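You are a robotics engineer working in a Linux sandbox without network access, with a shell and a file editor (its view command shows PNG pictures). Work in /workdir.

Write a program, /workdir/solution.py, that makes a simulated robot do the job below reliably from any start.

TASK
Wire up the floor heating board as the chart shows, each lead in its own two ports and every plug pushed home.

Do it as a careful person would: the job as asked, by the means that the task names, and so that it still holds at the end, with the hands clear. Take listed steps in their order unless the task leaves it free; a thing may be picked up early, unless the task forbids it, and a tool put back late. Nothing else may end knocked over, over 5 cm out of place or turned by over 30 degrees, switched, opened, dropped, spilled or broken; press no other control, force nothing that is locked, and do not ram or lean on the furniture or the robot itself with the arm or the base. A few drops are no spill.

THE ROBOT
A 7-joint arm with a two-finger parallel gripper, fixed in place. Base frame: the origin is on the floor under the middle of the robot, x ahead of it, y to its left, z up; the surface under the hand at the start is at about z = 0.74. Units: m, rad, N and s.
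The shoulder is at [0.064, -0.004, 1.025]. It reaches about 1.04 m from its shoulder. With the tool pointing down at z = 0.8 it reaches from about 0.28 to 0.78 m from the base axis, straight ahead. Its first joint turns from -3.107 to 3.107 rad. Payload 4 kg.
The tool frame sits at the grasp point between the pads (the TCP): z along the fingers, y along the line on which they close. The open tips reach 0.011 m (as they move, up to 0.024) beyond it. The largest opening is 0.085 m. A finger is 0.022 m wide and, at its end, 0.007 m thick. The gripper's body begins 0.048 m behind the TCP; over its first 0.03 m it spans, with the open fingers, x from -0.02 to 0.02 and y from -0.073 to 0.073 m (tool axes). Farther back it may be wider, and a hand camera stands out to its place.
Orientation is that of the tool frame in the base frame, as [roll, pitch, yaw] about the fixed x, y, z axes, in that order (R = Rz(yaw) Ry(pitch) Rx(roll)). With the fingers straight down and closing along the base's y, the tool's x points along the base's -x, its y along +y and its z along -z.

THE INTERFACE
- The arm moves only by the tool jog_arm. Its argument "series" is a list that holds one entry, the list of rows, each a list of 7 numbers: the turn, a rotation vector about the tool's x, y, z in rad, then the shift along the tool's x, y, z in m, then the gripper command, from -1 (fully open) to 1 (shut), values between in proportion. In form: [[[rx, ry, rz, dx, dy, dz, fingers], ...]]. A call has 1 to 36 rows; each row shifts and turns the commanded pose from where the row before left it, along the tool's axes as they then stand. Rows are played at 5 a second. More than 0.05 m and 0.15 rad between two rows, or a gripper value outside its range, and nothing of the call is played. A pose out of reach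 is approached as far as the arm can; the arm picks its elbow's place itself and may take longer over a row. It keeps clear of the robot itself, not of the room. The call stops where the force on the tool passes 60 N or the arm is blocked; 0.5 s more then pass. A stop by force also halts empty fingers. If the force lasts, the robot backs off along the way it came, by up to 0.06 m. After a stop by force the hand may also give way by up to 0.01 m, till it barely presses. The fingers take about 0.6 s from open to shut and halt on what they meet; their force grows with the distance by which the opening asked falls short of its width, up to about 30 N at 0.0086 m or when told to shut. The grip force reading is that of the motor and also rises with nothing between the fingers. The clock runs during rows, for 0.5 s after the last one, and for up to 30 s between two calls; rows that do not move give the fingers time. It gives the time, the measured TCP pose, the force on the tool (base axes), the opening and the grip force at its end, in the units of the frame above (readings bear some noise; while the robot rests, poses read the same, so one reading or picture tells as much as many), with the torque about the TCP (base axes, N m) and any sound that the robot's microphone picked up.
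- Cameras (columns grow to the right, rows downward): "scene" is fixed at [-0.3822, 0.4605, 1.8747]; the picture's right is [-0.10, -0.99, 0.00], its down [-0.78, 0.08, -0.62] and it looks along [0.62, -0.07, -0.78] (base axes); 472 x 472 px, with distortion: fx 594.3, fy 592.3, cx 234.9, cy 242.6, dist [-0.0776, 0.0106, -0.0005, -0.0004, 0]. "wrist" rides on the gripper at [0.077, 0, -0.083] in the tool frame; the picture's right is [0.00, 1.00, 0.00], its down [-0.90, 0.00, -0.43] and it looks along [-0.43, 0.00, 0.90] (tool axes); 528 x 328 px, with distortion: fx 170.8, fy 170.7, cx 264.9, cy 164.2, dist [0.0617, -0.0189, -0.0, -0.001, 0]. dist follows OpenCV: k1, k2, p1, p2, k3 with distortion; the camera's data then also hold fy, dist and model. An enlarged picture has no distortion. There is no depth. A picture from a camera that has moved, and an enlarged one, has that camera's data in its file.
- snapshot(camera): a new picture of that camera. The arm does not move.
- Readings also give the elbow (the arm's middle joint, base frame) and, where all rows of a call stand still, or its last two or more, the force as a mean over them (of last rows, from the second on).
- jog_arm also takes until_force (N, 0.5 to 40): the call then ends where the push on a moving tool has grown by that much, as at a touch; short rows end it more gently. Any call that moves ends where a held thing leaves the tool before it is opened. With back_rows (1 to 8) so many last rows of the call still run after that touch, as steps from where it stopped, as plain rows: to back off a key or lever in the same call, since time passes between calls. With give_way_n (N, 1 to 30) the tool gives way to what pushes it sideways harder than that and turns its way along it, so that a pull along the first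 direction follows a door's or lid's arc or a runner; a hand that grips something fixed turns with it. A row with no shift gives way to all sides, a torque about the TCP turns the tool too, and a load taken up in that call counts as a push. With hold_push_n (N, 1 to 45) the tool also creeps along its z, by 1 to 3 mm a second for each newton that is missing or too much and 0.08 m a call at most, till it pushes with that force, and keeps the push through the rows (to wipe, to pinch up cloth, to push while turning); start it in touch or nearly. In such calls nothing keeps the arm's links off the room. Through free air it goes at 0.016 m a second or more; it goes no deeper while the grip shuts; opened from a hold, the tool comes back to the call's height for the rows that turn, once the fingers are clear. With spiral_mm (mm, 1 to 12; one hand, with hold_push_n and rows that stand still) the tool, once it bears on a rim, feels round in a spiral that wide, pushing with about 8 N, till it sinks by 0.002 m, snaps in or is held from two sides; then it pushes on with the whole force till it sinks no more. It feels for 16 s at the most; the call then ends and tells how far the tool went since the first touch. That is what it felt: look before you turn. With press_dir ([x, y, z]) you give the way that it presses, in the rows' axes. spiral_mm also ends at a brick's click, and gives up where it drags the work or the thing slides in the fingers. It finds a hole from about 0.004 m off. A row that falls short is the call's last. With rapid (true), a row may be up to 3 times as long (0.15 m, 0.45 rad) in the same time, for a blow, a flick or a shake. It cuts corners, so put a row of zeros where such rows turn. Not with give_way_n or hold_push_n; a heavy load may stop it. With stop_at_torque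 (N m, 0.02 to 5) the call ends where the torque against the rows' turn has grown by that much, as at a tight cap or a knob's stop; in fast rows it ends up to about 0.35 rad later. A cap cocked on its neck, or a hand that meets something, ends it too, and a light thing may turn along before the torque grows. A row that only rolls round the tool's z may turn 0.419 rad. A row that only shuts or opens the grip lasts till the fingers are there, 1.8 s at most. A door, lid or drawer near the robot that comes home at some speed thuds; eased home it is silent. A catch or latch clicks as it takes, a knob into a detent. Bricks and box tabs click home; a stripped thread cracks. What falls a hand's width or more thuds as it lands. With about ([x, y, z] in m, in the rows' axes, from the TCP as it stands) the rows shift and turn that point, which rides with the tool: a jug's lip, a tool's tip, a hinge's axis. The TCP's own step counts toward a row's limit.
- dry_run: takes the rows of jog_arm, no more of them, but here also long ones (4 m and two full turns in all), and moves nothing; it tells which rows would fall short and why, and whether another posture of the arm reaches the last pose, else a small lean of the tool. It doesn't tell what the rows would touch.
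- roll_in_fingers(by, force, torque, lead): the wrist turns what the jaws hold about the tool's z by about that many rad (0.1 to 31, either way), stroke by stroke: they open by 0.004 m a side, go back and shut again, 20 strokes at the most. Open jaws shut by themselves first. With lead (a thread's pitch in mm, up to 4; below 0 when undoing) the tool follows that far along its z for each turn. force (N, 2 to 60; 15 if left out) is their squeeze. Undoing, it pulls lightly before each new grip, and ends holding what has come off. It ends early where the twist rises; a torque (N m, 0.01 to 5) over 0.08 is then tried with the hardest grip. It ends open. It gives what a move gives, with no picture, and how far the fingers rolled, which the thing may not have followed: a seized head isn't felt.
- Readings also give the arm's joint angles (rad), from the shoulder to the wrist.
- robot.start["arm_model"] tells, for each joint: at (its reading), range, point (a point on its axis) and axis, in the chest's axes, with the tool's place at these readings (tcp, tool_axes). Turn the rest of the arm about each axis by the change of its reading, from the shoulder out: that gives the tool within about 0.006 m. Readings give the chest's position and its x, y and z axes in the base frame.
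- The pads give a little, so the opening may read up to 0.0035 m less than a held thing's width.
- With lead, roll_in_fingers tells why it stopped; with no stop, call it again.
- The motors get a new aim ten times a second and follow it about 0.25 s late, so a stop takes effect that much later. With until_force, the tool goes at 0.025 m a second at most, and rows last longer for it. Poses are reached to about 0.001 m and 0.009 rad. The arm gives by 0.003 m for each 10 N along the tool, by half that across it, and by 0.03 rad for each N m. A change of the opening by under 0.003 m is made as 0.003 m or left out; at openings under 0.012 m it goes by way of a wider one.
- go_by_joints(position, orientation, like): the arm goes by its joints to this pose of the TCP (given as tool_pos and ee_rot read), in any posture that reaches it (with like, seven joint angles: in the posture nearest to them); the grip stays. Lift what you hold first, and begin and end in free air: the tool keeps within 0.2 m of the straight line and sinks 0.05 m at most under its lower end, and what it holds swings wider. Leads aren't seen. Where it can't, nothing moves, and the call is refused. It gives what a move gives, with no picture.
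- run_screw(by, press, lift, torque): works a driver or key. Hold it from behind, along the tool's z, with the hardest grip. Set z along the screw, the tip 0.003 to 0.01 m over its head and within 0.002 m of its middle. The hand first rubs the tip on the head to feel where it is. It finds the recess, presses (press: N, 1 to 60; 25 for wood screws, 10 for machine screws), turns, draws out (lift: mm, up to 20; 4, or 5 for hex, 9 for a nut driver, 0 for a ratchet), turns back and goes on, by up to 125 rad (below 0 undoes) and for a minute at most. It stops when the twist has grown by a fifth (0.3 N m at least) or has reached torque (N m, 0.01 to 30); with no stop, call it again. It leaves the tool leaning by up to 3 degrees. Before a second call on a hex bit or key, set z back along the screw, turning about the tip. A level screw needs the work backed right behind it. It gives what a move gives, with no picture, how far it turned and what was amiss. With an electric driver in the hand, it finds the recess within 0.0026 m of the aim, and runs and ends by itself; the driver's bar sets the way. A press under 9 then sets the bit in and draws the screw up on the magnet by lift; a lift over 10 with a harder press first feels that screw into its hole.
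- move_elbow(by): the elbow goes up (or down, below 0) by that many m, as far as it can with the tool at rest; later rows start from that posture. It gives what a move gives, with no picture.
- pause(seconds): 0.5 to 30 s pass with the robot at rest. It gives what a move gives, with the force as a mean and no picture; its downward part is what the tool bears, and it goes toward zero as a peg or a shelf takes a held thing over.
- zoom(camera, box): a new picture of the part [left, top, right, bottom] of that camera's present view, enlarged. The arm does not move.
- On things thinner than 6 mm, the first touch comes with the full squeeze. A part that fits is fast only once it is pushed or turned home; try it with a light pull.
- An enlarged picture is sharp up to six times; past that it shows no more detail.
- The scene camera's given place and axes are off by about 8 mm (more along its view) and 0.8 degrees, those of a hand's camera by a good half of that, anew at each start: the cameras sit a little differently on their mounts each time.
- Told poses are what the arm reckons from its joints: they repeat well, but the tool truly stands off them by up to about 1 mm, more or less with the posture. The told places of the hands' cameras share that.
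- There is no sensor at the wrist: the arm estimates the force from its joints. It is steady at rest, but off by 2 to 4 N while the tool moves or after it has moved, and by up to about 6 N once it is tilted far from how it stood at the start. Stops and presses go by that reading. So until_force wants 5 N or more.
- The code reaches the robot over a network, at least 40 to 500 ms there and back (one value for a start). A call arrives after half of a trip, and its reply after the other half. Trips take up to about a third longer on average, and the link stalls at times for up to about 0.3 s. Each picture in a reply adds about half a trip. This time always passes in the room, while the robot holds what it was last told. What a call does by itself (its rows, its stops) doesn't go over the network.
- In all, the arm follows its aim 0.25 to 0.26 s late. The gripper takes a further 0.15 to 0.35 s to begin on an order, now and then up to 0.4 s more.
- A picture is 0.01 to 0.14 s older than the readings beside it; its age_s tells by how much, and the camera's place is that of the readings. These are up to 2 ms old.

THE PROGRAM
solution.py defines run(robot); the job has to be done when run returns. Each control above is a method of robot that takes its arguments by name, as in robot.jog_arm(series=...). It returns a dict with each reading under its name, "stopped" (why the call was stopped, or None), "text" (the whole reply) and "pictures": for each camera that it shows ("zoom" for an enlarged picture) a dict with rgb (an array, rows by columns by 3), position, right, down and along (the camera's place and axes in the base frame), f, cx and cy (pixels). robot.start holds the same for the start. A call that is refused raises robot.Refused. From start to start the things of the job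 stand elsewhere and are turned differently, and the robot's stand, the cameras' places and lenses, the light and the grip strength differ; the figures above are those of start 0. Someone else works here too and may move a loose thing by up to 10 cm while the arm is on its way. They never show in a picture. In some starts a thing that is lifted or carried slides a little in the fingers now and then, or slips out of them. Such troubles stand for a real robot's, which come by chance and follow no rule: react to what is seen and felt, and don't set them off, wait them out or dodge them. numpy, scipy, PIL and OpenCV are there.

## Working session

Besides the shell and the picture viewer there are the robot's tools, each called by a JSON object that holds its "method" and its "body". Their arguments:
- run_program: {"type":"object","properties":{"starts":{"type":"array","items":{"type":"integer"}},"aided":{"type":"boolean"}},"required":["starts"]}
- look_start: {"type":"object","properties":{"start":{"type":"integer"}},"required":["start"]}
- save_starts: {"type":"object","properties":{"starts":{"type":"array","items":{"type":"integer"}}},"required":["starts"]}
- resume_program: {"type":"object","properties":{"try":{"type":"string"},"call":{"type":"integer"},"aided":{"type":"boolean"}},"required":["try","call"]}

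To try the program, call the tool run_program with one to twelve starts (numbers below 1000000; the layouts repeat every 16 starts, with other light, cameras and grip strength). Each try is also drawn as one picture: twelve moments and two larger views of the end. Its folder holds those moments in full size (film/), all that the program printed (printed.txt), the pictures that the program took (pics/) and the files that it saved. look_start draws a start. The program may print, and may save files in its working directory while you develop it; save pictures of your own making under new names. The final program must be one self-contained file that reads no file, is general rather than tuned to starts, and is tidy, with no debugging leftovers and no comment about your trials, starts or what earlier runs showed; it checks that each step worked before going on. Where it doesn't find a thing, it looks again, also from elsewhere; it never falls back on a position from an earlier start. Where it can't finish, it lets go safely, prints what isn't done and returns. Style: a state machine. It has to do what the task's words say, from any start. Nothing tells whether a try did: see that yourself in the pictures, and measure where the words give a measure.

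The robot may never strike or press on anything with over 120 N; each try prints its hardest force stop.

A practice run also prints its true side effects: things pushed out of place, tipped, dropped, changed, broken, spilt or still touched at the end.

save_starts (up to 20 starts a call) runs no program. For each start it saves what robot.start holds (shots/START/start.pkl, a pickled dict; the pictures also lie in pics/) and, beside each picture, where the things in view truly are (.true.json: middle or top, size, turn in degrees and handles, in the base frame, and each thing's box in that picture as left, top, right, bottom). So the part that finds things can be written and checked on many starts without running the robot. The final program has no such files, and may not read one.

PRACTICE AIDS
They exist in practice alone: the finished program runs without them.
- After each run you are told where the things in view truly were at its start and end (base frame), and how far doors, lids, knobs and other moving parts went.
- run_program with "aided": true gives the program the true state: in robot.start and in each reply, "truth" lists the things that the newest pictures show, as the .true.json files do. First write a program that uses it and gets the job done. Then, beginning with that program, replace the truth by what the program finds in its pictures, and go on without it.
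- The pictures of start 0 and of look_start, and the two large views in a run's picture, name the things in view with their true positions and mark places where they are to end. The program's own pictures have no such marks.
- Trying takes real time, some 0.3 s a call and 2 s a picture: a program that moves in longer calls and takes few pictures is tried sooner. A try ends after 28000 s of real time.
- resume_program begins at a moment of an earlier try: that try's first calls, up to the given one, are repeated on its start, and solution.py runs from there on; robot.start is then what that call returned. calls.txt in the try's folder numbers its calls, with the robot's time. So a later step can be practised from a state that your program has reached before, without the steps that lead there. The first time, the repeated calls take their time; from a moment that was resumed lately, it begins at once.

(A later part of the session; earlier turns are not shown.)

```bash
cd /workdir && cat p6.py dev.py
```

```text
# ---------------------------------------------------------------- the job

class State(Enum):
    FIND_BOARD = auto()
    MEASURE_PORTS = auto()
    READ_CHART = auto()
    SURVEY = auto()
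    INSPECT = auto()
    PULL_CLEAR = auto()
    PICK_UP = auto()
    MOVE_ASIDE = auto()
    CARRY = auto()
    AIM = auto()
    PUSH = auto()
    SET_DOWN = auto()
    RELEASE = auto()
    CHECK_PLUG = auto()
    GRIP_AGAIN = auto()
    CHECK_ALL = auto()
    WITHDRAW = auto()
    DONE = auto()


class Job:
    """Each state has a method of its name, which does the step, checks it and gives the next state."""

    def __init__(self, robot):
        self.robot, self.hand = robot, Hand(robot)
        self.board, self.sightings, self.labels = None, [], {}
        self.wiring = {}            # colour: its two ports
        self.home = set()           # the ports whose plugs were seen to be home
        self.rounds = Counter()     # how often each state was entered
        self.setbacks = Counter()   # colour: steps that went wrong since its last plug went home
        self.moves = Counter()      # colour: how often its plugs were moved out of the way
        self.balked = []            # where the fingers came down in vain
        # The step in hand: the table as last surveyed, the plug, and its port or the spot to move it to.
        self.layout = self.loose = self.colour = self.port = self.spot = None
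        # The plug's pose, a picture of it from above, the way to take it, its pose in the tool's frame,
        # and where the port was seen to be, relative to its reckoned place.
        self.plug = self.top_view = self.grasp = self.grip = self.offset = None

    def run(self):
        state = State.FIND_BOARD
        while state is not State.DONE:
            dbg('--', state.name, self.colour, self.port, 't', self.hand.reply['time'])
            self.rounds[state] += 1
            try:
                state = getattr(self, state.name.lower())()
            except self.robot.Refused as refusal:
                print("A call was refused:", refusal)
                state = State.DONE if state is State.WITHDRAW else State.WITHDRAW

    # ------------------------------------------------------------ looking

    @property
    def table(self):
        return self.board.p[2] - PORT_HEIGHT

    def rise(self, height):
        """Goes straight up until the finger tips are at least this high."""
        if lowest_tip(self.hand.aim) < height - 0.008:
            self.hand.move(with_tips_at(self.hand.aim, height), step=0.03, rest=0)

    def look_at(self, target, heading, lean, distance, angle, zoom, gap=GRASP_GAP):
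        """Takes the empty hand's camera over the board or the table, and a picture from there."""
        pose = self.hand.stand(sight(distance, angle), target, heading, lean)
        for _ in range(2):
            self.rise(self.board.p[2] + TRAVEL_HEIGHT)
            if pose is None or self.hand.move(pose, gap=gap):
                break
        return self.hand.look(target, zoom)

    def search_views(self):
        """Pictures that may show the board: those of the start, then from several other places."""
        yield from (View(self.robot.start["pictures"][camera]) for camera in ("scene", "wrist"))
        for bearing in (0.6, 0.1, 1.1, -0.4):
            self.hand.move(Pose(rotation(bearing) @ [0.38, 0.0, LOOKOUT_Z], self.hand.aim.R))
            yield from (View(self.robot.snapshot(camera=camera)["pictures"][camera]) for camera in ("wrist", "scene"))

    def measure(self, view, within):
        """Adds the ports that a picture shows to the fit of the board and the camera's mount."""
        points = {port: spot_port(view, self.board, port, within) for port in range(len(PORT_Y))}
        self.sightings += [(view, port, view.project(point)) for port, point in points.items() if point is not None]
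        if not self.sightings:
            return np.inf
        self.board, self.hand.mount, misfit = adjust(self.board, self.sightings)
        return misfit

    def map_table(self, view, frame, size, level=BODY_WIDTH / 2):
        frame = at_height(Pose(frame.p, rotation(frame.heading)), self.table + level)
        return TableMap(view, self.board, frame, size, [seat(self.board, port) for port in self.home])

    def loose_plugs(self, table, colour):
        """The plugs of a colour that a map shows, as (support, pose)."""
        fits = [fit_plug([table.view], colour, plug, LYING) for _, plug in table.plugs(colour)]
        return [(support, plug) for plug, support in fits if support > 0.35]

    def stands_out(self, view, colour, port):
        """How far a picture shows a plug to stand out of its port, or None if it isn't there."""
        home = seat(self.board, port)
        fits = [fit_plug([view], colour, seat(self.board, port, back), IN_PORT) for back in (0.0, 0.005)]
        plug, support = max(fits, key=lambda fit: fit[1])
        dbg('seated', home.local(plug.p) * 1000, support)
        return -home.local(plug.p)[0] if support > 0.4 else None

    # ------------------------------------------------------------ choosing

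    def open_ports(self, colour):
        return [port for port in self.wiring[colour] if port not in self.home]

    def retry(self, state=State.SURVEY):
        """Counts a step that went wrong against the lead in hand."""
        self.setbacks[self.colour] += 1
        return state if self.setbacks[self.colour] < SETBACKS_PER_PLUG else State.SURVEY

    def lying_at(self, place, heading):
        return Pose(self.board([*place, BODY_WIDTH / 2 - PORT_HEIGHT]), rotation(heading))

    def possible(self, tool):
        return self.hand.reaches(tool) and clear_of_board(tool, self.board, self.home)

    def plan_grasp(self):
        """How to take the plug so that it can be brought to its port or its spot; or None."""
        maps = [self.map_table(self.top_view, self.plug, (0.22, 0.22), level) for level in MAP_LEVELS]
        around = Surroundings(maps, self.plug, self.colour, [c for c in COLOURS if len(self.open_ports(c)) < 2])
        entries = [entry for entry in around.entries(4 + 40 * (self.setbacks[self.colour] // 3))
                   if all(np.linalg.norm(self.plug.p + entry - place) > 0.012 for place in self.balked)]
        goal = self.spot or seat(self.board, self.port, -0.02)
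        level = self.table + around.tip_level()
        for roll, lean in itertools.product(GRASP_ROLLS, GRASP_LEANS):
            tool = holding(self.plug, lean, roll)
            tool = with_tips_at(tool, max(lowest_tip(tool), level))
            if self.possible(tool) and self.hand.reaches(holding(goal, lean)):
                for entry in entries:
                    if self.possible(tool.shifted(entry)) and self.possible(tool.shifted(entry / 2)):
                        dbg('*entry', (entry @ self.plug.R * 1000)[:2].round(), 'lvl', round(1000 * (lowest_tip(tool) - self.table), 1), 'L', lean, roll)
                        return Grasp(tool, lean, entry)
        return None

    def plan_pull(self):
        """A tool pose on a free stretch of the plug's cord, and that at the end of the pull; or None."""
        view = self.hand.look(self.plug.p, 1.4)
        maps = [self.map_table(view, self.plug, (0.4, 0.4), level) for level in (CORD_RADIUS, *MAP_LEVELS[1:])]
        for steps, place in enumerate(cord_places(maps[0], self.colour, self.plug)):
            astray = wrap(place.heading - self.board.heading)
            facing = astray if abs(astray) < np.pi / 2 else wrap(astray + np.pi)
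            turned = np.clip(facing - astray, -WIDEST_TURN, WIDEST_TURN)
            pull = min(0.05 + 0.01 * steps, 0.12) * place.R[:, 0] + 0.02 * self.board.R[:, 0]
            end = np.clip(self.board.local(place.p - pull)[:2], [-0.27, -0.45], [-0.14, 0.5])
            for lean in (0.0, *GRASP_LEANS):
                tools = [with_tips_at(holding(thing, lean), self.table + level) for thing, level in (
                    (Pose(place.p, rotation(self.board.heading + facing)), 0.0005),
                    (self.lying_at(end, self.board.heading + turned), OVER_CORD_LEVEL))]
                if all(map(self.possible, tools)) and cord_is_alone(maps, self.colour, place):
                    dbg('*pull', steps, self.board.local(place.p)[:2].round(3), end.round(3), np.degrees([astray, facing, turned]).round())
                    return tools
        return None

    # ------------------------------------------------------------ handling

    def take(self):
        """Comes down at the entry, slides in (which pushes raised cords aside) and shuts the fingers."""
        hand, tool, entry = self.hand, self.grasp.tool, self.grasp.entry
        sideways = abs(entry @ tool.R[:, 1]) > 0.001
        level = self.table + (OVER_PLUG_LEVEL if sideways else OVER_CORD_LEVEL)
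        slide = with_tips_at(tool, max(level, lowest_tip(tool)))
        there = hand.move(with_tips_at(tool, self.table + HOVER_LEVEL).shifted(entry), step=0.02)
        hand.true_up()
        there = there and hand.move(slide.shifted(entry), slide, tool, step=0.01, guard=11)
        if there or np.linalg.norm(hand.pose.p - tool.p) < 0.003:
            hand.move(gap=0.0, rest=2, loaded=True)
            dbg('gap', hand.reply['finger_gap'], (hand.pose.p - tool.p) * 1000)
            if self.held():
                return True
            hand.move(gap=GRASP_GAP)
        return False

    def haul(self, *poses):
        """Carries the plug through these poses; a cord that catches gets a second, firmer pull."""
        return any(self.held() and self.hand.move(*poses, step=0.02, rest=2, guard=guard) for guard in (12, 20))

    def lift(self, height):
        """Takes the plug back out to where the fingers came down, and up to this height."""
        lifted = self.hand.aim.shifted(0.005 * UP)
        clear = lifted.shifted(self.grasp.entry)
        return self.haul(lifted, clear, clear.shifted((height - clear(self.grip.p)[2]) * UP))

    def lay_down(self):
        if self.held():
            self.hand.move(with_tips_at(self.hand.aim, self.table + LOW_LEVEL), step=0.01, guard=8)
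        self.hand.move(gap=GRASP_GAP)

    def held(self):
        return 0.0135 < self.hand.reply["finger_gap"] < 0.0178

    def carrying(self, plug):
        """The tool pose that brings the held plug to a pose."""
        return plug @ self.grip.inverse()

    def from_home(self):
        """Where the held plug is, by the arm's reckoning, relative to its place in the port."""
        return seat(self.board, self.port).local(self.hand.pose(self.grip.p))

    def press(self, offset):
        """Pushes the held plug at its port in steps; tells how that ended: home, stuck or missed."""
        hand = self.hand

        def go(back, **options):
            return hand.move(self.carrying(seat(self.board, self.port, back).shifted(offset)), step=0.008, **options)

        if -self.from_home()[0] > PIN_LENGTH:
            go(PIN_LENGTH + 0.005)
            hand.true_up()
        idle = hand.force
        for back in np.arange(0.002, -0.032, -0.003):
            free = go(back, rest=2, loaded=True)
            force, out = (idle - hand.force) @ self.board.R[:, 0], -self.from_home()[0]
            dbg('push', round(back * 1000), round(out * 1000, 1), round(force, 1), self.from_home()[1:] * 1000)
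            if "snap" in hand.reply["text"]:
                return "home"
            if force > 14 and out > 0.008:
                go(PIN_LENGTH + 0.008)
                return "missed"
            if force > HARDEST_PUSH or out < -0.004 or not free:
                break
        return "stuck"

    def unload(self):
        """Takes the push off the held plug without pulling at it."""
        self.hand.move(self.hand.aim.shifted(self.board.R[:, 0] * ((self.hand.pose.p - self.hand.aim.p) @ self.board.R[:, 0])),
                       step=0.01, loaded=True)

    # ------------------------------------------------------------ states

    def find_board(self):
        hand, wrist_is_free = self.hand, False
        hand.move(at_height(hand.pose, LOOKOUT_Z))
        for view in self.search_views():
            self.board = find_board(view)
            if self.board is None:
                continue
            if not wrist_is_free:
                hand.free_the_wrist(at_height(Pose(self.board([-0.2, 0, 0]), hand_axes(self.board.heading)), LOOKOUT_Z))
                wrist_is_free = True
            view = self.look_at(self.board.p, self.board.heading, 0.45, 0.33, 0.38, 1.15, MAX_GAP)
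            self.board = match_port_row(view, self.board)
            if self.board is not None:
                self.measure(view, 0.012)
                return State.MEASURE_PORTS
        return State.WITHDRAW

    def measure_ports(self):
        nearer = 0.015 * (self.rounds[State.MEASURE_PORTS] - 1)
        for y, turn, ports in ((0.235, 0, (0, 1, 2)), (0.15, 0.6, ()), (0.05, -0.6, ()), (0.0, 0, BOX_PORTS),
                               (-0.05, 0.6, ()), (-0.14, -0.6, ()), (-0.245, 0, (8, 9))):
            stance = (0.0, 0.23, 0.85, 2.6) if turn else (0.5 + 3 * nearer, 0.25 - nearer, 0.47, 3.4 - 20 * nearer)
            view = self.look_at(self.board([0, y, 0]), self.board.heading + turn, *stance, MAX_GAP)
            misfit = self.measure(view, 0.010)
            self.labels.update({port: view for port in ports})
        dbg('board', self.board.p, np.degrees(self.board.heading), self.hand.mount.p * 1000, misfit * 1000, len(self.sightings))
        if misfit < 0.0005 and len(self.sightings) >= 20:
            return State.READ_CHART
        return State.MEASURE_PORTS if self.rounds[State.MEASURE_PORTS] < 3 else State.WITHDRAW

    def read_chart(self):
        labels = [read_label(self.labels[port], self.board, port) for port in range(len(PORT_Y))]
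        for y, zoom in ((0.0, 1.4), (0.12, 1.4), (-0.12, 1.4), (0.0, 1.1)):
            chart = read_chart(self.look_at(self.board([0.27, y, 0.09]), self.board.heading, 0.6, 0.40, 0.15, zoom), self.board)
            self.wiring = chart and wiring_plan(chart, labels)
            dbg(self.wiring)
            if self.wiring:
                return State.SURVEY
        return State.MEASURE_PORTS if self.rounds[State.MEASURE_PORTS] < 3 else State.WITHDRAW

    def survey(self):
        wanted = [c for c in COLOURS if self.open_ports(c) and self.setbacks[c] < SETBACKS_PER_PLUG]
        if not wanted:
            return State.CHECK_ALL
        side = np.sign(self.board.local(self.hand.pose.p)[1]) or 1
        found, maps = {colour: [] for colour in wanted}, []
        for x, y in ((-0.15, 0.18), (-0.15, -0.18), (-0.2, -0.38), (-0.22, 0.0), (-0.2, 0.38)):
            view = self.look_at(self.board([x, side * y, -PORT_HEIGHT]), self.board.heading, 0.0, 0.33, 0.06, 1.6)
            maps.append(self.map_table(view, self.lying_at((-0.17, 0.0), self.board.heading), (1.3, 0.34)))
            for colour in wanted:
                found[colour] = distinct(found[colour] + self.loose_plugs(maps[-1], colour))[:len(self.open_ports(colour))]
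            if all(len(found[colour]) == len(self.open_ports(colour)) for colour in wanted):
                break
        for colour in wanted:
            dbg(colour, ' '.join('(%.3f %.3f %d %.2f)' % (*self.board.local(p.p)[:2], np.degrees(wrap(p.heading - self.board.heading)), s) for s, p in found[colour]))
        plugs = [LoosePlug(colour, pose, self.board.local(pose.p)[:2]) for colour in wanted for _, pose in found[colour]]
        if not plugs:
            self.setbacks.update(wanted * 6)
            return State.SURVEY
        self.layout = Layout(self.board, self.wiring, self.home, plugs, maps)
        movable = {colour for colour in wanted if self.moves[colour] < MOVES_PER_LEAD}
        self.loose, self.port, place = self.layout.next_step(self.setbacks, movable)
        self.colour, self.plug, self.spot = self.loose.colour, self.loose.pose, None
        if place is not None:
            self.moves[self.colour] += 1
            along = self.lying_at(place, 0.0).p - self.plug([-0.2, 0.0, 0.0])
            turn = np.clip(wrap(np.arctan2(along[1], along[0]) - self.board.heading), -1.0, 1.0)
            self.spot = self.lying_at(place, self.board.heading + turn)
            dbg('*park', self.loose.place.round(3), place.round(3), round(np.degrees(turn)))
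        return State.INSPECT

    def inspect(self):
        turn = np.clip(wrap(self.plug.heading - self.board.heading), -WIDEST_TURN, WIDEST_TURN)
        self.top_view = self.look_at(self.plug.p, self.board.heading + turn, 0.0, 0.26, 0.0, 2.4)
        table = self.map_table(self.top_view, self.plug, (0.22, 0.22))
        near = [plug for _, plug in self.loose_plugs(table, self.colour) if np.linalg.norm(plug.p - self.plug.p) < 0.025]
        if not near:
            dbg('*not there')
            return self.retry()
        self.plug = near[0]
        dbg('plug', self.plug.p, np.degrees(self.plug.heading) - 90)
        if abs(wrap(self.plug.heading - self.board.heading)) <= WIDEST_TURN and self.setbacks[self.colour] % 4 < 3:
            self.grasp = self.plan_grasp()
            if self.grasp is not None:
                return State.PICK_UP
        return State.PULL_CLEAR

    def pull_clear(self):
        """Draws a plug that can't be taken as it lies into the open by its cord, turning it toward the board."""
        hand, plan = self.hand, self.plan_pull()
        if plan is not None:
            start, end = plan
            hand.move(*(with_tips_at(start, z) for z in (self.board.p[2] + TRAVEL_HEIGHT, self.table + HOVER_LEVEL)),
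                      gap=CORD_GAP, step=0.03)
            hand.true_up()
            hand.move(start, step=0.01, guard=8)
            hand.move(gap=0.0, rest=2, loaded=True)
            dbg('gap', hand.reply['finger_gap'], (hand.pose.p - start.p) * 1000)
            if 0.001 < hand.reply["finger_gap"] < 2.4 * CORD_RADIUS:
                hand.move(with_tips_at(start, self.table + OVER_CORD_LEVEL), end, step=0.01, guard=11)
            hand.move(gap=CORD_GAP)
        return self.retry()

    def pick_up(self):
        hand, tool = self.hand, self.grasp.tool
        if not hand.move(*(with_tips_at(tool, z) for z in (self.board.p[2] + TRAVEL_HEIGHT, self.table + HOVER_LEVEL)), step=0.03):
            return self.retry()
        views = [self.top_view, hand.look(self.plug.p, 3.4)]
        plug, support = fit_plug(views, self.colour, self.plug, PROPPED)
        if plug.p[2] < self.table + BODY_WIDTH / 2 + 0.0006:
            plug, support = fit_plug(views, self.colour, self.plug, LYING)
        dbg('hover', self.plug.local(plug.p) * 1000, plug.pitch, support)
        self.plug = plug
        self.grasp = self.plan_grasp() if support > 0.3 else None
        if self.grasp is None:
            return self.retry()
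        if not self.take():
            self.balked.append(plug.p + self.grasp.entry)
            return self.retry()
        self.grip = Pose(hand.pose.local(plug.p) * [1, 0, 1], hand_axes(0.0, self.grasp.lean).T)
        return State.CARRY if self.spot is None else State.MOVE_ASIDE

    def move_aside(self):
        """Lays the held plug on its spot, out of the way of the leads that go in before it."""
        height = self.spot.p[2] + ASIDE_LIFT
        if not (self.lift(height) and self.haul(self.carrying(at_height(self.spot, height)))):
            return State.SET_DOWN
        self.lay_down()
        return State.SURVEY

    def carry(self):
        hand = self.hand
        over = seat(self.board, self.port, AIM_BACK + 0.012).shifted(CARRY_HEIGHT * UP)
        arrived = self.lift(over.p[2]) and self.haul(self.carrying(over), self.carrying(seat(self.board, self.port, AIM_BACK)))
        dbg('gap', hand.reply['finger_gap'], 'F', hand.force, (hand.pose.p - hand.aim.p) * 1000, hand.reply['joint angles'])
        return State.AIM if arrived and self.held() else State.SET_DOWN

    def aim(self):
        """Sees how the plug sits between the pads and where the port is, both in one picture."""
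        hand = self.hand
        expected = hand.pose @ self.grip
        view = hand.look(expected([0.010, 0, 0]), 3.4)
        guesses = [expected @ Pose(np.array([x, 0.0, 0.0]), rotation(0.0, pitch)) for x, pitch in ((0, 0), (-0.005, 0), (0.005, 0), (0, 0.25), (0, -0.25))]
        plug, support = fit_plug([view], self.colour, expected, IN_HAND, between_pads=True)
        if support < 0.9:
            plug, support = max((fit_plug([view], self.colour, guess, IN_HAND, between_pads=True) for guess in guesses), key=lambda fit: fit[1])
        hole = spot_port(view, self.board, self.port, 0.004)
        slip = expected.inverse() @ plug
        dbg('in hand', slip.p * 1000, Rotation.from_matrix(slip.R).as_rotvec(), support, 'hole', None if hole is None else (self.board.local(hole) - [0, PORT_Y[self.port], 0]) * 1000)
        dbg_truth(self, expected)
        self.grip = self.grip @ Pose(slip.p, rotation(0.0, slip.pitch))
        self.offset = np.zeros(3) if hole is None else hole - self.board([0.0, PORT_Y[self.port], 0.0])
        at_home = self.carrying(seat(self.board, self.port))
        fit_to_push = support > 0.5 and hand.reaches(at_home) and clear_of_board(at_home.shifted(-0.002 * self.board.R[:, 0]), self.board, ())
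        return State.PUSH if fit_to_push else State.SET_DOWN

    def push(self):
        hand = self.hand
        for height in (0.0, 0.003, -0.003):
            outcome = self.press(self.offset + height * UP)
            if outcome != "missed" or not self.held():
                break
        if outcome == "home":
            return State.RELEASE
        if outcome == "stuck":
            self.unload()
            home = seat(self.board, self.port)
            plug, support = fit_plug([hand.look(home.p, 3.4)], self.colour, seat(self.board, self.port, 0.003), IN_PORT, between_pads=True)
            dbg('*stuck', home.local(plug.p) * 1000, support)
            if support > 0.5 and home.local(plug.p)[0] > -0.0055:
                return State.RELEASE
        hand.move(hand.aim.shifted(-0.02 * self.board.R[:, 0]), step=0.008, loaded=True)
        return State.SET_DOWN

    def set_down(self):
        """Lays the plug, if it is still held, on the nearest free spot, to take it anew."""
        if self.held():
            plug = self.hand.aim @ self.grip
            spot = self.lying_at(self.layout.best_spot(self.loose, self.board.local(plug.p)[:2])[1], plug.heading)
            height = self.board.p[2] + CARRY_HEIGHT
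            dbg('*spot', self.board.local(plug.p)[:2].round(3), self.board.local(spot.p)[:2].round(3))
            self.haul(self.carrying(at_height(plug, height)), self.carrying(at_height(spot, height)))
        self.lay_down()
        return self.retry()

    def release(self):
        hand = self.hand
        self.unload()
        hand.move(gap=GRASP_GAP, loaded=True)
        hand.move(hand.aim.shifted(-0.004 * self.board.R[:, 0]), rest=0)
        return State.CHECK_PLUG

    def check_plug(self):
        home = seat(self.board, self.port)
        for lean in (0.15, 0.4):
            out = self.stands_out(self.look_at(home.p, self.board.heading, lean, 0.22, 0.0, 3.0), self.colour, self.port)
            if out is not None:
                break
        if out is None:
            return self.retry()
        if out > 0.0018:
            self.plug = seat(self.board, self.port, out)
            return self.retry(State.GRIP_AGAIN)
        self.home.add(self.port)
        self.setbacks[self.colour], self.balked = 0, []
        return State.SURVEY

    def grip_again(self):
        """Takes a plug that stands out of its port, to push it once more."""
        hand = self.hand
        lean = next((lean for lean in GRASP_LEANS if hand.reaches(holding(seat(self.board, self.port, -0.02), lean))), GRASP_LEANS[-1])
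        tool = holding(self.plug, lean).shifted(-0.002 * self.board.R[:, 0])
        hand.move(*(with_tips_at(tool, self.board.p[2] + height) for height in (TRAVEL_HEIGHT, CARRY_HEIGHT)), step=0.03)
        hand.true_up()
        if hand.move(tool, step=0.01, guard=8):
            hand.move(gap=0.0, rest=2, loaded=True)
            if self.held():
                self.grip = hand.pose.inverse() @ self.plug
                self.press((hand.aim @ self.grip).p - self.plug.p)
        return State.RELEASE

    def check_all(self):
        for ports in ((9, 8), (7, 6), (5, 4, 3), (2, 1, 0)):
            middle = self.board([-BODY_LENGTH / 2, PORT_Y[list(ports)].mean(), 0.0])
            view = self.look_at(middle, self.board.heading, 0.15, 0.24, 0.0, 2.8)
            for colour, port in itertools.product(COLOURS, ports):
                if port in self.wiring[colour] and port in self.home:
                    out = self.stands_out(view, colour, port)
                    if (out is None or out > 0.0018) and self.rounds[State.CHECK_ALL] <= 6:
                        self.home.remove(port)
                        self.colour, self.port = colour, port
                        return State.CHECK_PLUG
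        return State.WITHDRAW

    def withdraw(self):
        hand = self.hand
        hand.move(gap=GRASP_GAP)
        self.rise(LOOKOUT_Z - 0.1)
        if not self.wiring:
            print("Not done: the board or its chart could not be made out; no lead was moved.")
            return State.DONE
        hand.move(Pose(hand.aim.p - 0.1 * self.board.R[:, 0], hand.aim.R))
        missing = [colour for colour in COLOURS if self.open_ports(colour)]
        print("Not done: no plug is home in a port of these leads: " + ", ".join(missing) if missing else "All ten plugs are home.")
        return State.DONE


def run(robot):
    Job(robot).run()


# ======== development recorder (not part of the final program)
import pickle as _pickle, time as _time
class _Recorder:
    def __init__(s, robot):
        s._r = robot; s.start = robot.start; s.Refused = robot.Refused; s.log = [('start', {}, robot.start)]
    def __getattr__(s, name):
        fn = getattr(s._r, name)
        def call(**kw):
            r = fn(**kw); s.log.append((name, kw, r))
            extra = [x for x in r['text'].split('\n') if x.startswith('heard')]
            if r.get('stopped') or extra: dbg('      [call %d %s t=%s] %s %s' % (len(s.log) - 1, name, r.get('time'), r.get('stopped'), extra))
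            return r
        return call
_run = run
def run(robot):
    rec = _Recorder(robot); globals()['REC'] = rec
    try: _run(rec)
    finally:
        _pickle.dump(rec.log, open('log.pkl', 'wb'))
        import gc
        for j in gc.get_objects():
            if type(j).__name__ == 'Job' and j.board is not None and j.hand.mount is not None:
                _pickle.dump([(j.board.p, j.board.R), (j.hand.mount.p, j.hand.mount.R)], open('state.pkl', 'wb'))
np.set_printoptions(precision=4,suppress=True,linewidth=190)
_lines = []
def dbg(*a):
    _lines.append(' '.join(['[%d]' % (len(REC.log)-1)] + [str(x) for x in a])); open('dbg.txt', 'w').write('\n'.join(_lines) + '\n')
def dbg_truth(job, expected):
    for t in REC.log[-1][2].get('truth') or []:
        if t['name'] == job.colour + ' plug' and np.linalg.norm(np.array(t['centre']) - expected.p) < 0.02:
            dbg('*T', (expected.local(t['centre']) * 1000).round(1), t.get('tilt'), t.get('foot_top_z'))
```

```bash
cd /workdir && ls runs; python sm.py 012_start22 012_start25 012_start16 012_start17 012_start18 012_start20 | cut -c1-200
```

```text
002_start8
003_start8
004_start8
005_start8
006_start8
007_start1
007_start6
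008_start0
009_start0
009_start1
009_start2
009_start3
010_start2
010_start3
011_start4
011_start5
011_start6
011_start7
011_start8
011_start9
012_start16
012_start17
012_start18
012_start20
012_start22
012_start25
== 012_start22
 FIND_BOARD@0 MEASURE_PORTS@4 READ_CHART@24 *park [-0.087  0.287] [-0.12  0.34] 14
31 blue None hov z-0.1 p-0.01 s0.99 MOVE_ASIDE@38 *park [-0.052  0.058] [-0.1   0.02] -26
47 yellow None hov z-0.6 p-0.01 s1.00 MOVE_ASIDE@54
63 red 0 *entry [0. 0.] lvl 5.0 L 0.2 0.0 hov z-0.7 p-0.00 s1.00 *entry [0. 0.] lvl 5.0 L 0.2 0.0 @73 ih -1.2 -0.8 1.3 p-0.03 s1.00 h -0.0 -0.5 P2.9/26 SNAP P-0.7/24 @86 seat 1.3 s1.00
90 red 3 hov z0.0 p-0.01 s1.00 @100 ih -1.6 -0.7 0.5 p-0.01 s1.00 h 0.0 -0.4 P3.1/24 SNAP P-0.4/23 @113 seat 0.9 s0.97
117 yellow 2 hov z-0.1 p-0.00 s1.00 @127 ih -0.9 -1.0 0.3 p-0.02 s1.00 h -0.1 -0.2 P1.2/11 SNAP P-0.5/14 @138 seat 1.0 s0.95
142 yellow 4 hov z-0.2 p-0.01 s1.00 @152 ih -1.2 -0.9 0.5 p-0.02 s1.00 h -0.1 -0.5 P3.4/21 SNAP P-0.4/18 @164 seat 0.9 s0.96 *park [-0.132 -0.087] [-0.14 -0.04] 14
168 black None hov z-0.5 p-0.00 s0.99 MOVE_ASIDE@175 *park [-0.132 -0.199] [-0.18 -0.22] -7
184 black None hov z-0.2 p-0.00 s0.98 MOVE_ASIDE@191
200 green 7 hov z-0.2 p-0.01 s1.00 @210 ih 0.3 -0.6 0.6 p-0.01 s1.00 h 0.3 -0.3 P3.0/22 SNAP P-0.7/21 @222 seat 0.8 s0.95
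226 green 8 hov z-0.8 p-0.01 s1.00 @236 ih -1.1 -1.0 1.0 p-0.02 s1.00 h 0.3 -0.6 P3.6/18 SNAP P-0.0/16 @247 seat 1.0 s0.95
251 black 6 hov z-0.5 p0.00 s0.98 @261 ih -0.2 -0.7 1.0 p-0.02 s1.00 h 0.3 -0.2 P3.8/11 SNAP P-0.1/9 @271 seat 0.9 s0.94
275 black 9 hov z-0.8 p0.00 s0.99 @285 ih -1.8 -0.7 0.8 p-0.03 s1.00 h 0.6 -0.4 P3.5/16 SNAP P-0.3/14 @296 seat 0.9 s0.96
300 blue 5 hov z-0.3 p-0.01 s1.00 @310 ih 0.4 -1.1 0.5 p-0.02 s1.00 h -0.1 -0.3 P3.3/14 SNAP P-1.1/12 @321 seat 1.0 s0.97
327 blue 1 *entry [-30. -11.] lvl 1.5 L 0.2 0.0 hov z-0.2 p-0.01 s0.79 *entry [-28. -13.] lvl 1.5 L 0.2 0.0 @337 ih -3.3 -1.1 0.4 p-0.03 s1.00 h -0.1 -0.7 P1.5/10 SNAP P-0.7/11 @348 seat 1.3 s0.97 CHE
== 012_start25
 FIND_BOARD@0 MEASURE_PORTS@4 READ_CHART@24 *park [-0.052  0.294] [-0.11  0.34] 42
31 blue None hov z0.1 p-0.01 s0.99 g0.0158 MOVE_ASIDE@38
47 red 0 hov z0.2 p-0.01 s1.00 g0.0158 g0.0158 @57 ih -0.1 -1.1 0.3 p0.00 s1.00 h -0.3 -0.6 P3.7/14 SNAP P0.1/12 @68 seat 0.4 s0.98
72 red 3 hov z-0.2 p-0.01 s1.00 g0.0158 g0.0158 @82 ih -1.6 -1.0 0.2 p-0.05 s1.00 h -0.0 -0.5 P3.7/24 SNAP P-0.6/20 @94 seat 1.0 s0.98
98 yellow 2 hov z-0.1 p-0.01 s1.00 g0.0158 g0.0158 @108 ih 0.1 -1.3 0.4 p0.00 s1.00 h -0.2 -0.5 P3.3/14 SNAP P-0.7/11 @119 seat 0.9 s0.98
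123 yellow 4 hov z-0.2 p-0.01 s1.00 g0.0158 g0.0158 @133 ih -0.8 -1.3 0.3 p-0.00 s1.00 h -0.2 -0.4 P3.4/25 SNAP P-0.8/24 @146 seat 0.6 s0.97 *park [-0.07  -0.102] [-0.11 -0.04] 28
150 black None hov z-0.2 p-0.00 s1.00 g0.0158 MOVE_ASIDE@157 *park [-0.053 -0.214] [-0.09 -0.28] -13
166 black None hov z-0.6 p-0.01 s0.98 g0.0158 MOVE_ASIDE@173 *park [-0.122 -0.235] [-0.19 -0.23] 19
182 green None hov z0.0 p-0.01 s1.00 g0.0158 MOVE_ASIDE@189
198 green 7 hov z-0.2 p-0.01 s1.00 g0.0158 g0.0158 @208 ih -0.4 -1.2 0.8 p0.00 s1.00 h -0.1 -0.4 P2.3/16 SNAP P-2.2/15 @220 seat 0.8 s0.95
224 green 8 hov z0.1 p-0.02 s1.00 g0.0158 g0.0158 @234 ih -1.2 -1.0 0.3 p0.00 s1.00 h -0.1 -0.5 P3.2/18 SNAP P-0.7/17 @246 seat 1.1 s0.97
250 black 9 hov z0.1 p-0.01 s0.99 g0.0158 g0.0158 @260 ih -0.6 -1.2 0.0 p-0.01 s1.00 h -0.1 -0.6 P3.7/22 SNAP P-0.6/21 @272 seat 0.9 s0.97
276 black 6 *entry [21. -0.] lvl 1.5 L 0.2 0.0 hov z0.2 p-0.01 s0.85 *entry [21.  0.] lvl 1.5 L 0.2 0.0 g0.0158 g0.0158 @286 ih -8.0 -1.3 0.0 p-0.01 s1.00 h -0.2 -0.3 SET_DOWN@286 *spot [-0.052 -0.047
294 black 6 hov z2.2 p0.23 s0.98 *entry [0. 0.] lvl 4.1 L 0.2 0.0 g0.0158 g0.0158 @304 ih -1.0 -1.2 -0.3 p-0.00 s1.00 h -0.2 -0.7 P3.4/20 SNAP P-1.0/18 @316 seat 0.9 s0.97
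320 blue 5 hov z0.1 p-0.02 s0.99 g0.0158 g0.0158 @330 ih -0.5 -1.2 0.4 p-0.02 s1.00 h -0.0 -0.6 P3.5/16 SNAP P-0.5/15 @341 seat 0.8 s0.94
345 blue 1 *entry [30.  0.] lvl 1.5 L 0.2 0.0 hov z0.1 p-0.00 s0.72 *entry [30. -0.] lvl 1.5 L 0.2 0.0 g0.0158 g0.0158 @355 ih -6.6 -1.3 -0.3 p-0.02 s1.00 h -0.0 -0.4 SET_DOWN@355 *spot [-0.051  0.234
361 blue 1 hov z0.0 p-0.00 s0.98 g0.0158 g0.0158 @371 ih 0.8 -1.3 0.8 p0.04 s1.00 h -0.2 -0.5 P2.7/14 SNAP P-1.3/12 @382 seat 1.4 s0.95 CHECK_ALL@382 @384 seat 0.8 s0.96 @384 seat 1.2 s0.99 @386 seat 
== 012_start16
 FIND_BOARD@0 MEASURE_PORTS@4 READ_CHART@24 *park [-0.125  0.255] [-0.17  0.31] 3
31 blue None hov z0.2 p-0.02 s1.00 MOVE_ASIDE@38
47 red 0 hov z0.4 p-0.02 s1.00 @57 ih -0.6 -0.8 0.4 p0.01 s1.00 h 0.1 -0.6 P3.5/13 SNAP P-0.3/11 @68 seat 0.4 s0.99
72 red 3 hov z0.1 p-0.02 s1.00 @82 ih -0.4 -0.9 0.3 p-0.03 s1.00 h 0.2 -0.2 P4.0/16 SNAP P-0.8/13 @93 seat 0.6 s0.99
97 yellow 2 hov z0.2 p-0.01 s1.00 @107 ih 0.3 -0.8 0.2 p0.00 s1.00 h 0.3 -0.3 P3.6/8 SNAP P0.0/7 @117 seat 0.2 s0.99
121 yellow 4 hov z-0.1 p-0.02 s1.00 @131 ih -0.4 -1.0 0.4 p0.01 s1.00 h 0.0 -0.3 P3.0/20 SNAP P-1.0/18 @143 seat 0.3 s0.98 *park [-0.072 -0.223] [-0.09 -0.27] -13
147 black None hov z-0.0 p-0.01 s0.98 MOVE_ASIDE@154 *park [-0.073 -0.11 ] [-0.11 -0.04] 24
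163 black None hov z0.0 p-0.01 s0.99 MOVE_ASIDE@170
179 green 7 hov z0.5 p-0.02 s1.00 @189 ih -0.0 -1.0 0.0 p0.03 s1.00 h -0.1 -0.3 P3.1/15 SNAP P-0.8/12 @200 seat 0.3 s0.98
204 green 8 hov z0.1 p-0.02 s1.00 @214 ih -1.1 -0.9 0.5 p0.01 s1.00 h -0.0 -0.4 P3.2/18 SNAP P-0.6/14 @225 seat 0.5 s0.96
229 black 6 hov z0.3 p-0.01 s0.99 @239 ih 0.1 -0.7 -0.1 p0.00 s1.00 h 0.1 -0.6 P4.2/21 SNAP P-0.2/20 @251 seat 0.7 s0.98
255 black 9 hov z-0.0 p-0.01 s1.00 @265 ih -0.9 -1.1 0.4 p-0.00 s1.00 h -0.2 -0.3 P2.7/26 SNAP P-0.9/25 @278 seat 0.9 s0.97
282 blue 5 hov z0.1 p-0.02 s1.00 @292 ih 0.3 -0.8 0.4 p-0.00 s1.00 h 0.2 -0.4 P3.0/16 SNAP P-0.9/13 @303 seat 0.5 s0.99
313 blue 1 *entry [33. -0.] lvl 1.5 L 0.2 0.0 hov z0.0 p-0.01 s0.81 *entry [33. -0.] lvl 1.5 L 0.2 0.0 @323 ih -7.1 -1.1 -0.0 p-0.03 s1.00 h 0.2 -0.4 SET_DOWN@323 *spot [-0.051  0.234] [-0.11  0.22]
329 blue 1 hov z0.4 p-0.01 s0.97 @339 ih 0.9 -1.0 0.0 p0.05 s1.00 h 0.2 -0.6 P2.8/16 SNAP P-1.0/14 @350 seat 0.5 s0.98 CHECK_ALL@350 @352 seat 0.5 s0.89 @352 seat 0.7 s0.99 @354 seat 0.2 s0.83 @354 se
== 012_start17
 FIND_BOARD@0 MEASURE_PORTS@4 READ_CHART@24 *park [-0.135  0.272] [-0.17  0.31] 44
31 blue None hov z0.5 p-0.01 s0.99 MOVE_ASIDE@38
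47 red 0 *entry [0. 0.] lvl 5.0 L 0.2 0.0 hov z0.2 p-0.00 s1.00 *entry [0. 0.] lvl 5.0 L 0.2 0.0 @57 ih -0.0 -0.5 0.7 p-0.01 s1.00 h -0.1 -0.2 P3.6/16 SNAP P-0.4/14 @68 seat 0.5 s1.00
72 red 3 hov z0.3 p-0.01 s1.00 @82 ih -0.7 -0.8 0.3 p-0.01 s1.00 h -0.1 -0.1 P3.3/16 SNAP P-0.4/16 @93 seat 0.8 s0.99 *park [-0.043 -0.041] [-0.14 -0.03] 4
97 yellow None hov z0.2 p-0.01 s1.00 MOVE_ASIDE@104
113 black 6 hov z0.5 p-0.01 s0.99 @123 ih -0.1 -0.9 0.2 p0.01 s1.00 h -0.2 -0.1 P3.6/18 SNAP P-0.4/15 @134 seat 0.9 s0.97
138 black 9 *entry [0. 0.] lvl 1.6 L 0.44 0.0 hov z0.2 p-0.01 s0.97 *entry [0. 0.] lvl 1.8 L 0.44 0.0 @148 ih 0.4 -1.2 0.4 p-0.00 s1.00 h- P2.8/19 SNAP P-1.7/19 @160 seat 0.9 s1.00
164 blue 1 hov z0.3 p-0.01 s0.99 @174 ih 1.0 -0.8 0.1 p0.01 s1.00 h -0.1 -0.1 P2.9/17 SNAP P-0.6/15 @185 seat -0.0 s0.99
189 blue 5 hov z1.2 p0.01 s0.99 @199 ih 0.7 -0.4 -0.4 p-0.01 s1.00 h 0.0 -0.0 P3.7/16 SNAP P-0.6/15 @210 seat 0.8 s0.99
212 yellow 2 hov z0.0 p-0.00 s1.00 @222 ih -0.1 -0.5 0.5 p-0.01 s1.00 h 0.1 -0.2 P3.2/9 SNAP P-0.3/8 @232 seat 0.2 s0.99
236 yellow 4 hov z0.2 p-0.01 s0.91 < stopped in row 6: the force on the tool changed by as much > < stopped in row 3: the force on the tool changed by as much > SET_DOWN@246 *spot [-0.052  0.   ] [-0.
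252 yellow 4 hov z0.2 p-0.00 s1.00 @262 ih -0.4 -0.7 -0.1 p-0.00 s1.00 h -0.1 -0.3 P3.7/18 SNAP P-0.7/17 @273 seat 0.6 s0.99
277 green 7 hov z0.6 p-0.02 s1.00 @287 ih 0.1 -0.8 -0.0 p0.01 s1.00 h -0.4 -0.0 P3.0/21 SNAP P-1.1/20 @299 seat 0.3 s1.00
301 green 8 hov z0.1 p-0.01 s1.00 @311 ih -0.4 -0.5 0.7 p0.00 s1.00 h -0.1 -0.2 P3.7/20 SNAP P-0.8/19 @322 seat 0.8 s1.00 CHECK_ALL@322 @324 seat 0.7 s1.00 @324 seat -0.1 s0.97 @326 seat 0.4 s0.98 @32
== 012_start18
 FIND_BOARD@0 MEASURE_PORTS@4 READ_CHART@24 *park [-0.05   0.105] [-0.2   0.07] -57
31 yellow None hov z0.1 p-0.00 s1.00 MOVE_ASIDE@38 *park [-0.147  0.124] [-0.2   0.08] -9
47 yellow None *entry [ 1. -0.] lvl 1.6 L 0.2 0.0 hov z1.1 p0.02 s1.00 *entry [ 1. -0.] lvl 2.7 L 0.2 0.0 MOVE_ASIDE@54
63 red 3 *entry [0. 0.] lvl 5.0 L 0.2 0.0 hov z0.5 p-0.02 s1.00 *entry [0. 0.] lvl 5.0 L 0.2 0.0 @73 ih -0.1 -0.3 0.2 p0.01 s1.00 h 0.3 -0.4 P4.6/13 SNAP P1.0/12 @83 seat -0.7 s0.97
87 red 0 hov z0.7 p-0.02 s1.00 @97 ih 0.1 0.1 0.2 p0.01 s1.00 h 0.8 -0.2 P3.6/16 SNAP P-0.4/15 @108 seat 0.2 s0.99
112 yellow 2 *entry [7. 0.] lvl 1.6 L 0.2 0.0 hov z0.3 p-0.00 s0.88 *entry [ 7. -0.] lvl 1.9 L 0.2 0.0 @122 ih 0.0 -0.1 0.1 p-0.01 s1.00 h 0.5 -0.2 P4.0/9 SNAP P0.5/8 @132 seat -0.5 s0.97
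136 yellow 4 hov z0.5 p-0.00 s0.72 @146 ih -0.3 -0.2 0.3 p-0.01 s1.00 h 0.3 -0.2 P3.6/15 SNAP P-0.2/14 @157 seat 0.3 s0.97 *park [-0.066 -0.103] [-0.11 -0.04] 22
161 black None hov z0.1 p-0.00 s0.98 MOVE_ASIDE@168 *park [-0.065 -0.215] [-0.15 -0.24] -10
177 black None hov z0.2 p-0.01 s0.95 MOVE_ASIDE@184
193 green 7 hov z0.6 p-0.01 s1.00 @203 ih -0.0 -0.1 0.3 p0.01 s1.00 h 0.1 -0.4 P4.3/22 SNAP P-0.1/20 @215 seat 0.1 s0.99
219 green 8 hov z0.1 p-0.01 s0.96 @229 ih -0.1 -0.4 0.5 p-0.01 s1.00 h -0.3 -0.6 P4.1/11 SNAP P0.6/9 @239 seat -0.9 s0.99
243 black 6 hov z0.4 p-0.00 s0.98 @253 ih -0.0 -0.2 0.1 p-0.00 s1.00 h 0.1 -0.2 P4.3/22 SNAP P0.0/20 @265 seat -0.1 s0.96
269 black 9 *entry [0. 0.] lvl 1.8 L 0.36 0.0 hov z0.4 p0.03 s0.24
278 black 9 *entry [0. 0.] lvl 1.8 L 0.36 0.0 hov z0.4 p0.04 s0.23
287 black 9 *entry [0. 0.] lvl 1.8 L 0.36 0.0 hov z0.0 p0.00 s0.52 *entry [0. 0.] lvl 1.8 L 0.36 0.0 @297 ih -0.4 0.1 0.3 p-0.01 s1.00 h -0.2 -0.8 P5.0/13 SNAP P0.3/11 @307 seat -0.5 s0.97
311 blue 5 hov z0.9 p-0.01 s0.88 *entry [-12.  -0.] lvl 2.0 L 0.2 0.0 @321 ih 0.2 -0.4 -0.1 p0.00 s1.00 h 0.1 -0.1 P3.7/12 SNAP P-0.4/10 @331 seat 0.1 s0.99
335 blue 1 *entry [-55.   0.] lvl 1.5 L 0.2 0.0 hov z0.9 p-0.01 s0.82 *entry [-55.  -0.] lvl 2.2 L 0.2 0.0 @345 ih -0.4 -0.0 -0.2 p0.01 s1.00 h 0.7 -0.3 P3.6/21 SNAP P-0.3/20 @357 seat 0.4 s0.98 CHECK
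== 012_start20
 FIND_BOARD@0 MEASURE_PORTS@4 READ_CHART@24 *park [-0.141  0.119] [-0.21  0.12] -31
31 red None *entry [0. 0.] lvl 5.0 L 0.2 0.0 hov z0.4 p-0.01 s1.00 *entry [0. 0.] lvl 5.0 L 0.2 0.0 MOVE_ASIDE@38 < stopped in row 4: the force on the tool changed by as much >
47 blue 1 hov z0.6 p-0.01 s0.99 @57 ih 0.8 -1.0 0.7 p0.01 s1.00 h -0.3 -0.0 P3.3/21 SNAP P-0.8/18 @69 seat 1.0 s0.99
73 blue 5 hov z0.4 p-0.01 s1.00 @83 ih 0.6 -0.6 0.3 p-0.00 s1.00 h -0.1 -0.0 P3.2/18 SNAP P-1.1/15 @94 seat 0.6 s0.99
98 red 0 hov z0.4 p-0.01 s1.00 @108 ih -0.5 -1.0 0.3 p-0.00 s1.00 h -0.3 -0.3 P3.4/21 SNAP P-0.8/18 @120 seat 1.2 s0.98
124 red 3 *entry [0. 0.] lvl 5.0 L 0.2 0.0 hov z-0.1 p-0.00 s0.99 *entry [0. 0.] lvl 5.0 L 0.2 0.0 @134 ih -1.8 -0.8 0.3 p-0.01 s1.00 h -0.2 -0.2 P3.5/15 SNAP P-0.9/13 @145 seat 0.8 s0.99
149 yellow 2 *entry [18.  0.] lvl 1.5 L 0.2 0.0 hov z-0.1 p-0.00 s0.85 *entry [18. -0.] lvl 1.5 L 0.2 0.0 @159 ih -0.1 -0.7 0.8 p-0.01 s1.00 h -0.2 -0.3 P2.2/8 SNAP P-0.0/8 @169 seat 0.7 s0.97
173 yellow 4 hov z0.4 p-0.01 s1.00 @183 ih -0.2 -0.8 0.2 p0.00 s1.00 h -0.1 -0.1 P3.5/22 SNAP P-0.8/20 @195 seat 1.1 s0.98 *park [-0.062 -0.123] [-0.11 -0.04] 30
199 black None hov z0.3 p-0.01 s0.99 MOVE_ASIDE@206
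213 green 7 hov z0.2 p-0.00 s1.00 @223 ih -0.7 -0.8 0.6 p0.01 s1.00 h 0.0 -0.2 P3.1/21 SNAP P-0.8/19 @235 seat 0.8 s0.99
237 green 8 *entry [0. 0.] lvl 5.0 L 0.2 0.0 hov z0.5 p-0.01 s1.00 *entry [0. 0.] lvl 5.0 L 0.2 0.0 @247 ih -0.4 -0.6 0.8 p-0.00 s1.00 h -0.1 0.2 P3.2/22 SNAP P-1.0/19 @259 seat 0.9 s1.00
261 black 6 hov z0.4 p-0.01 s0.99 @271 ih -0.1 -0.8 -0.0 p0.00 s1.00 h -0.0 -0.2 P4.0/17 SNAP P-0.2/14 @282 seat 1.1 s0.97
284 black 9 hov z0.1 p-0.01 s0.98 @294 ih -0.9 -1.0 0.1 p0.00 s1.00 h -0.4 -0.2 P3.5/22 SNAP P-0.8/21 @306 seat 0.7 s0.98 CHECK_ALL@306 @308 seat 0.7 s1.00 @308 seat 0.8 s0.99 @310 seat 0.5 s0.95 @310
```

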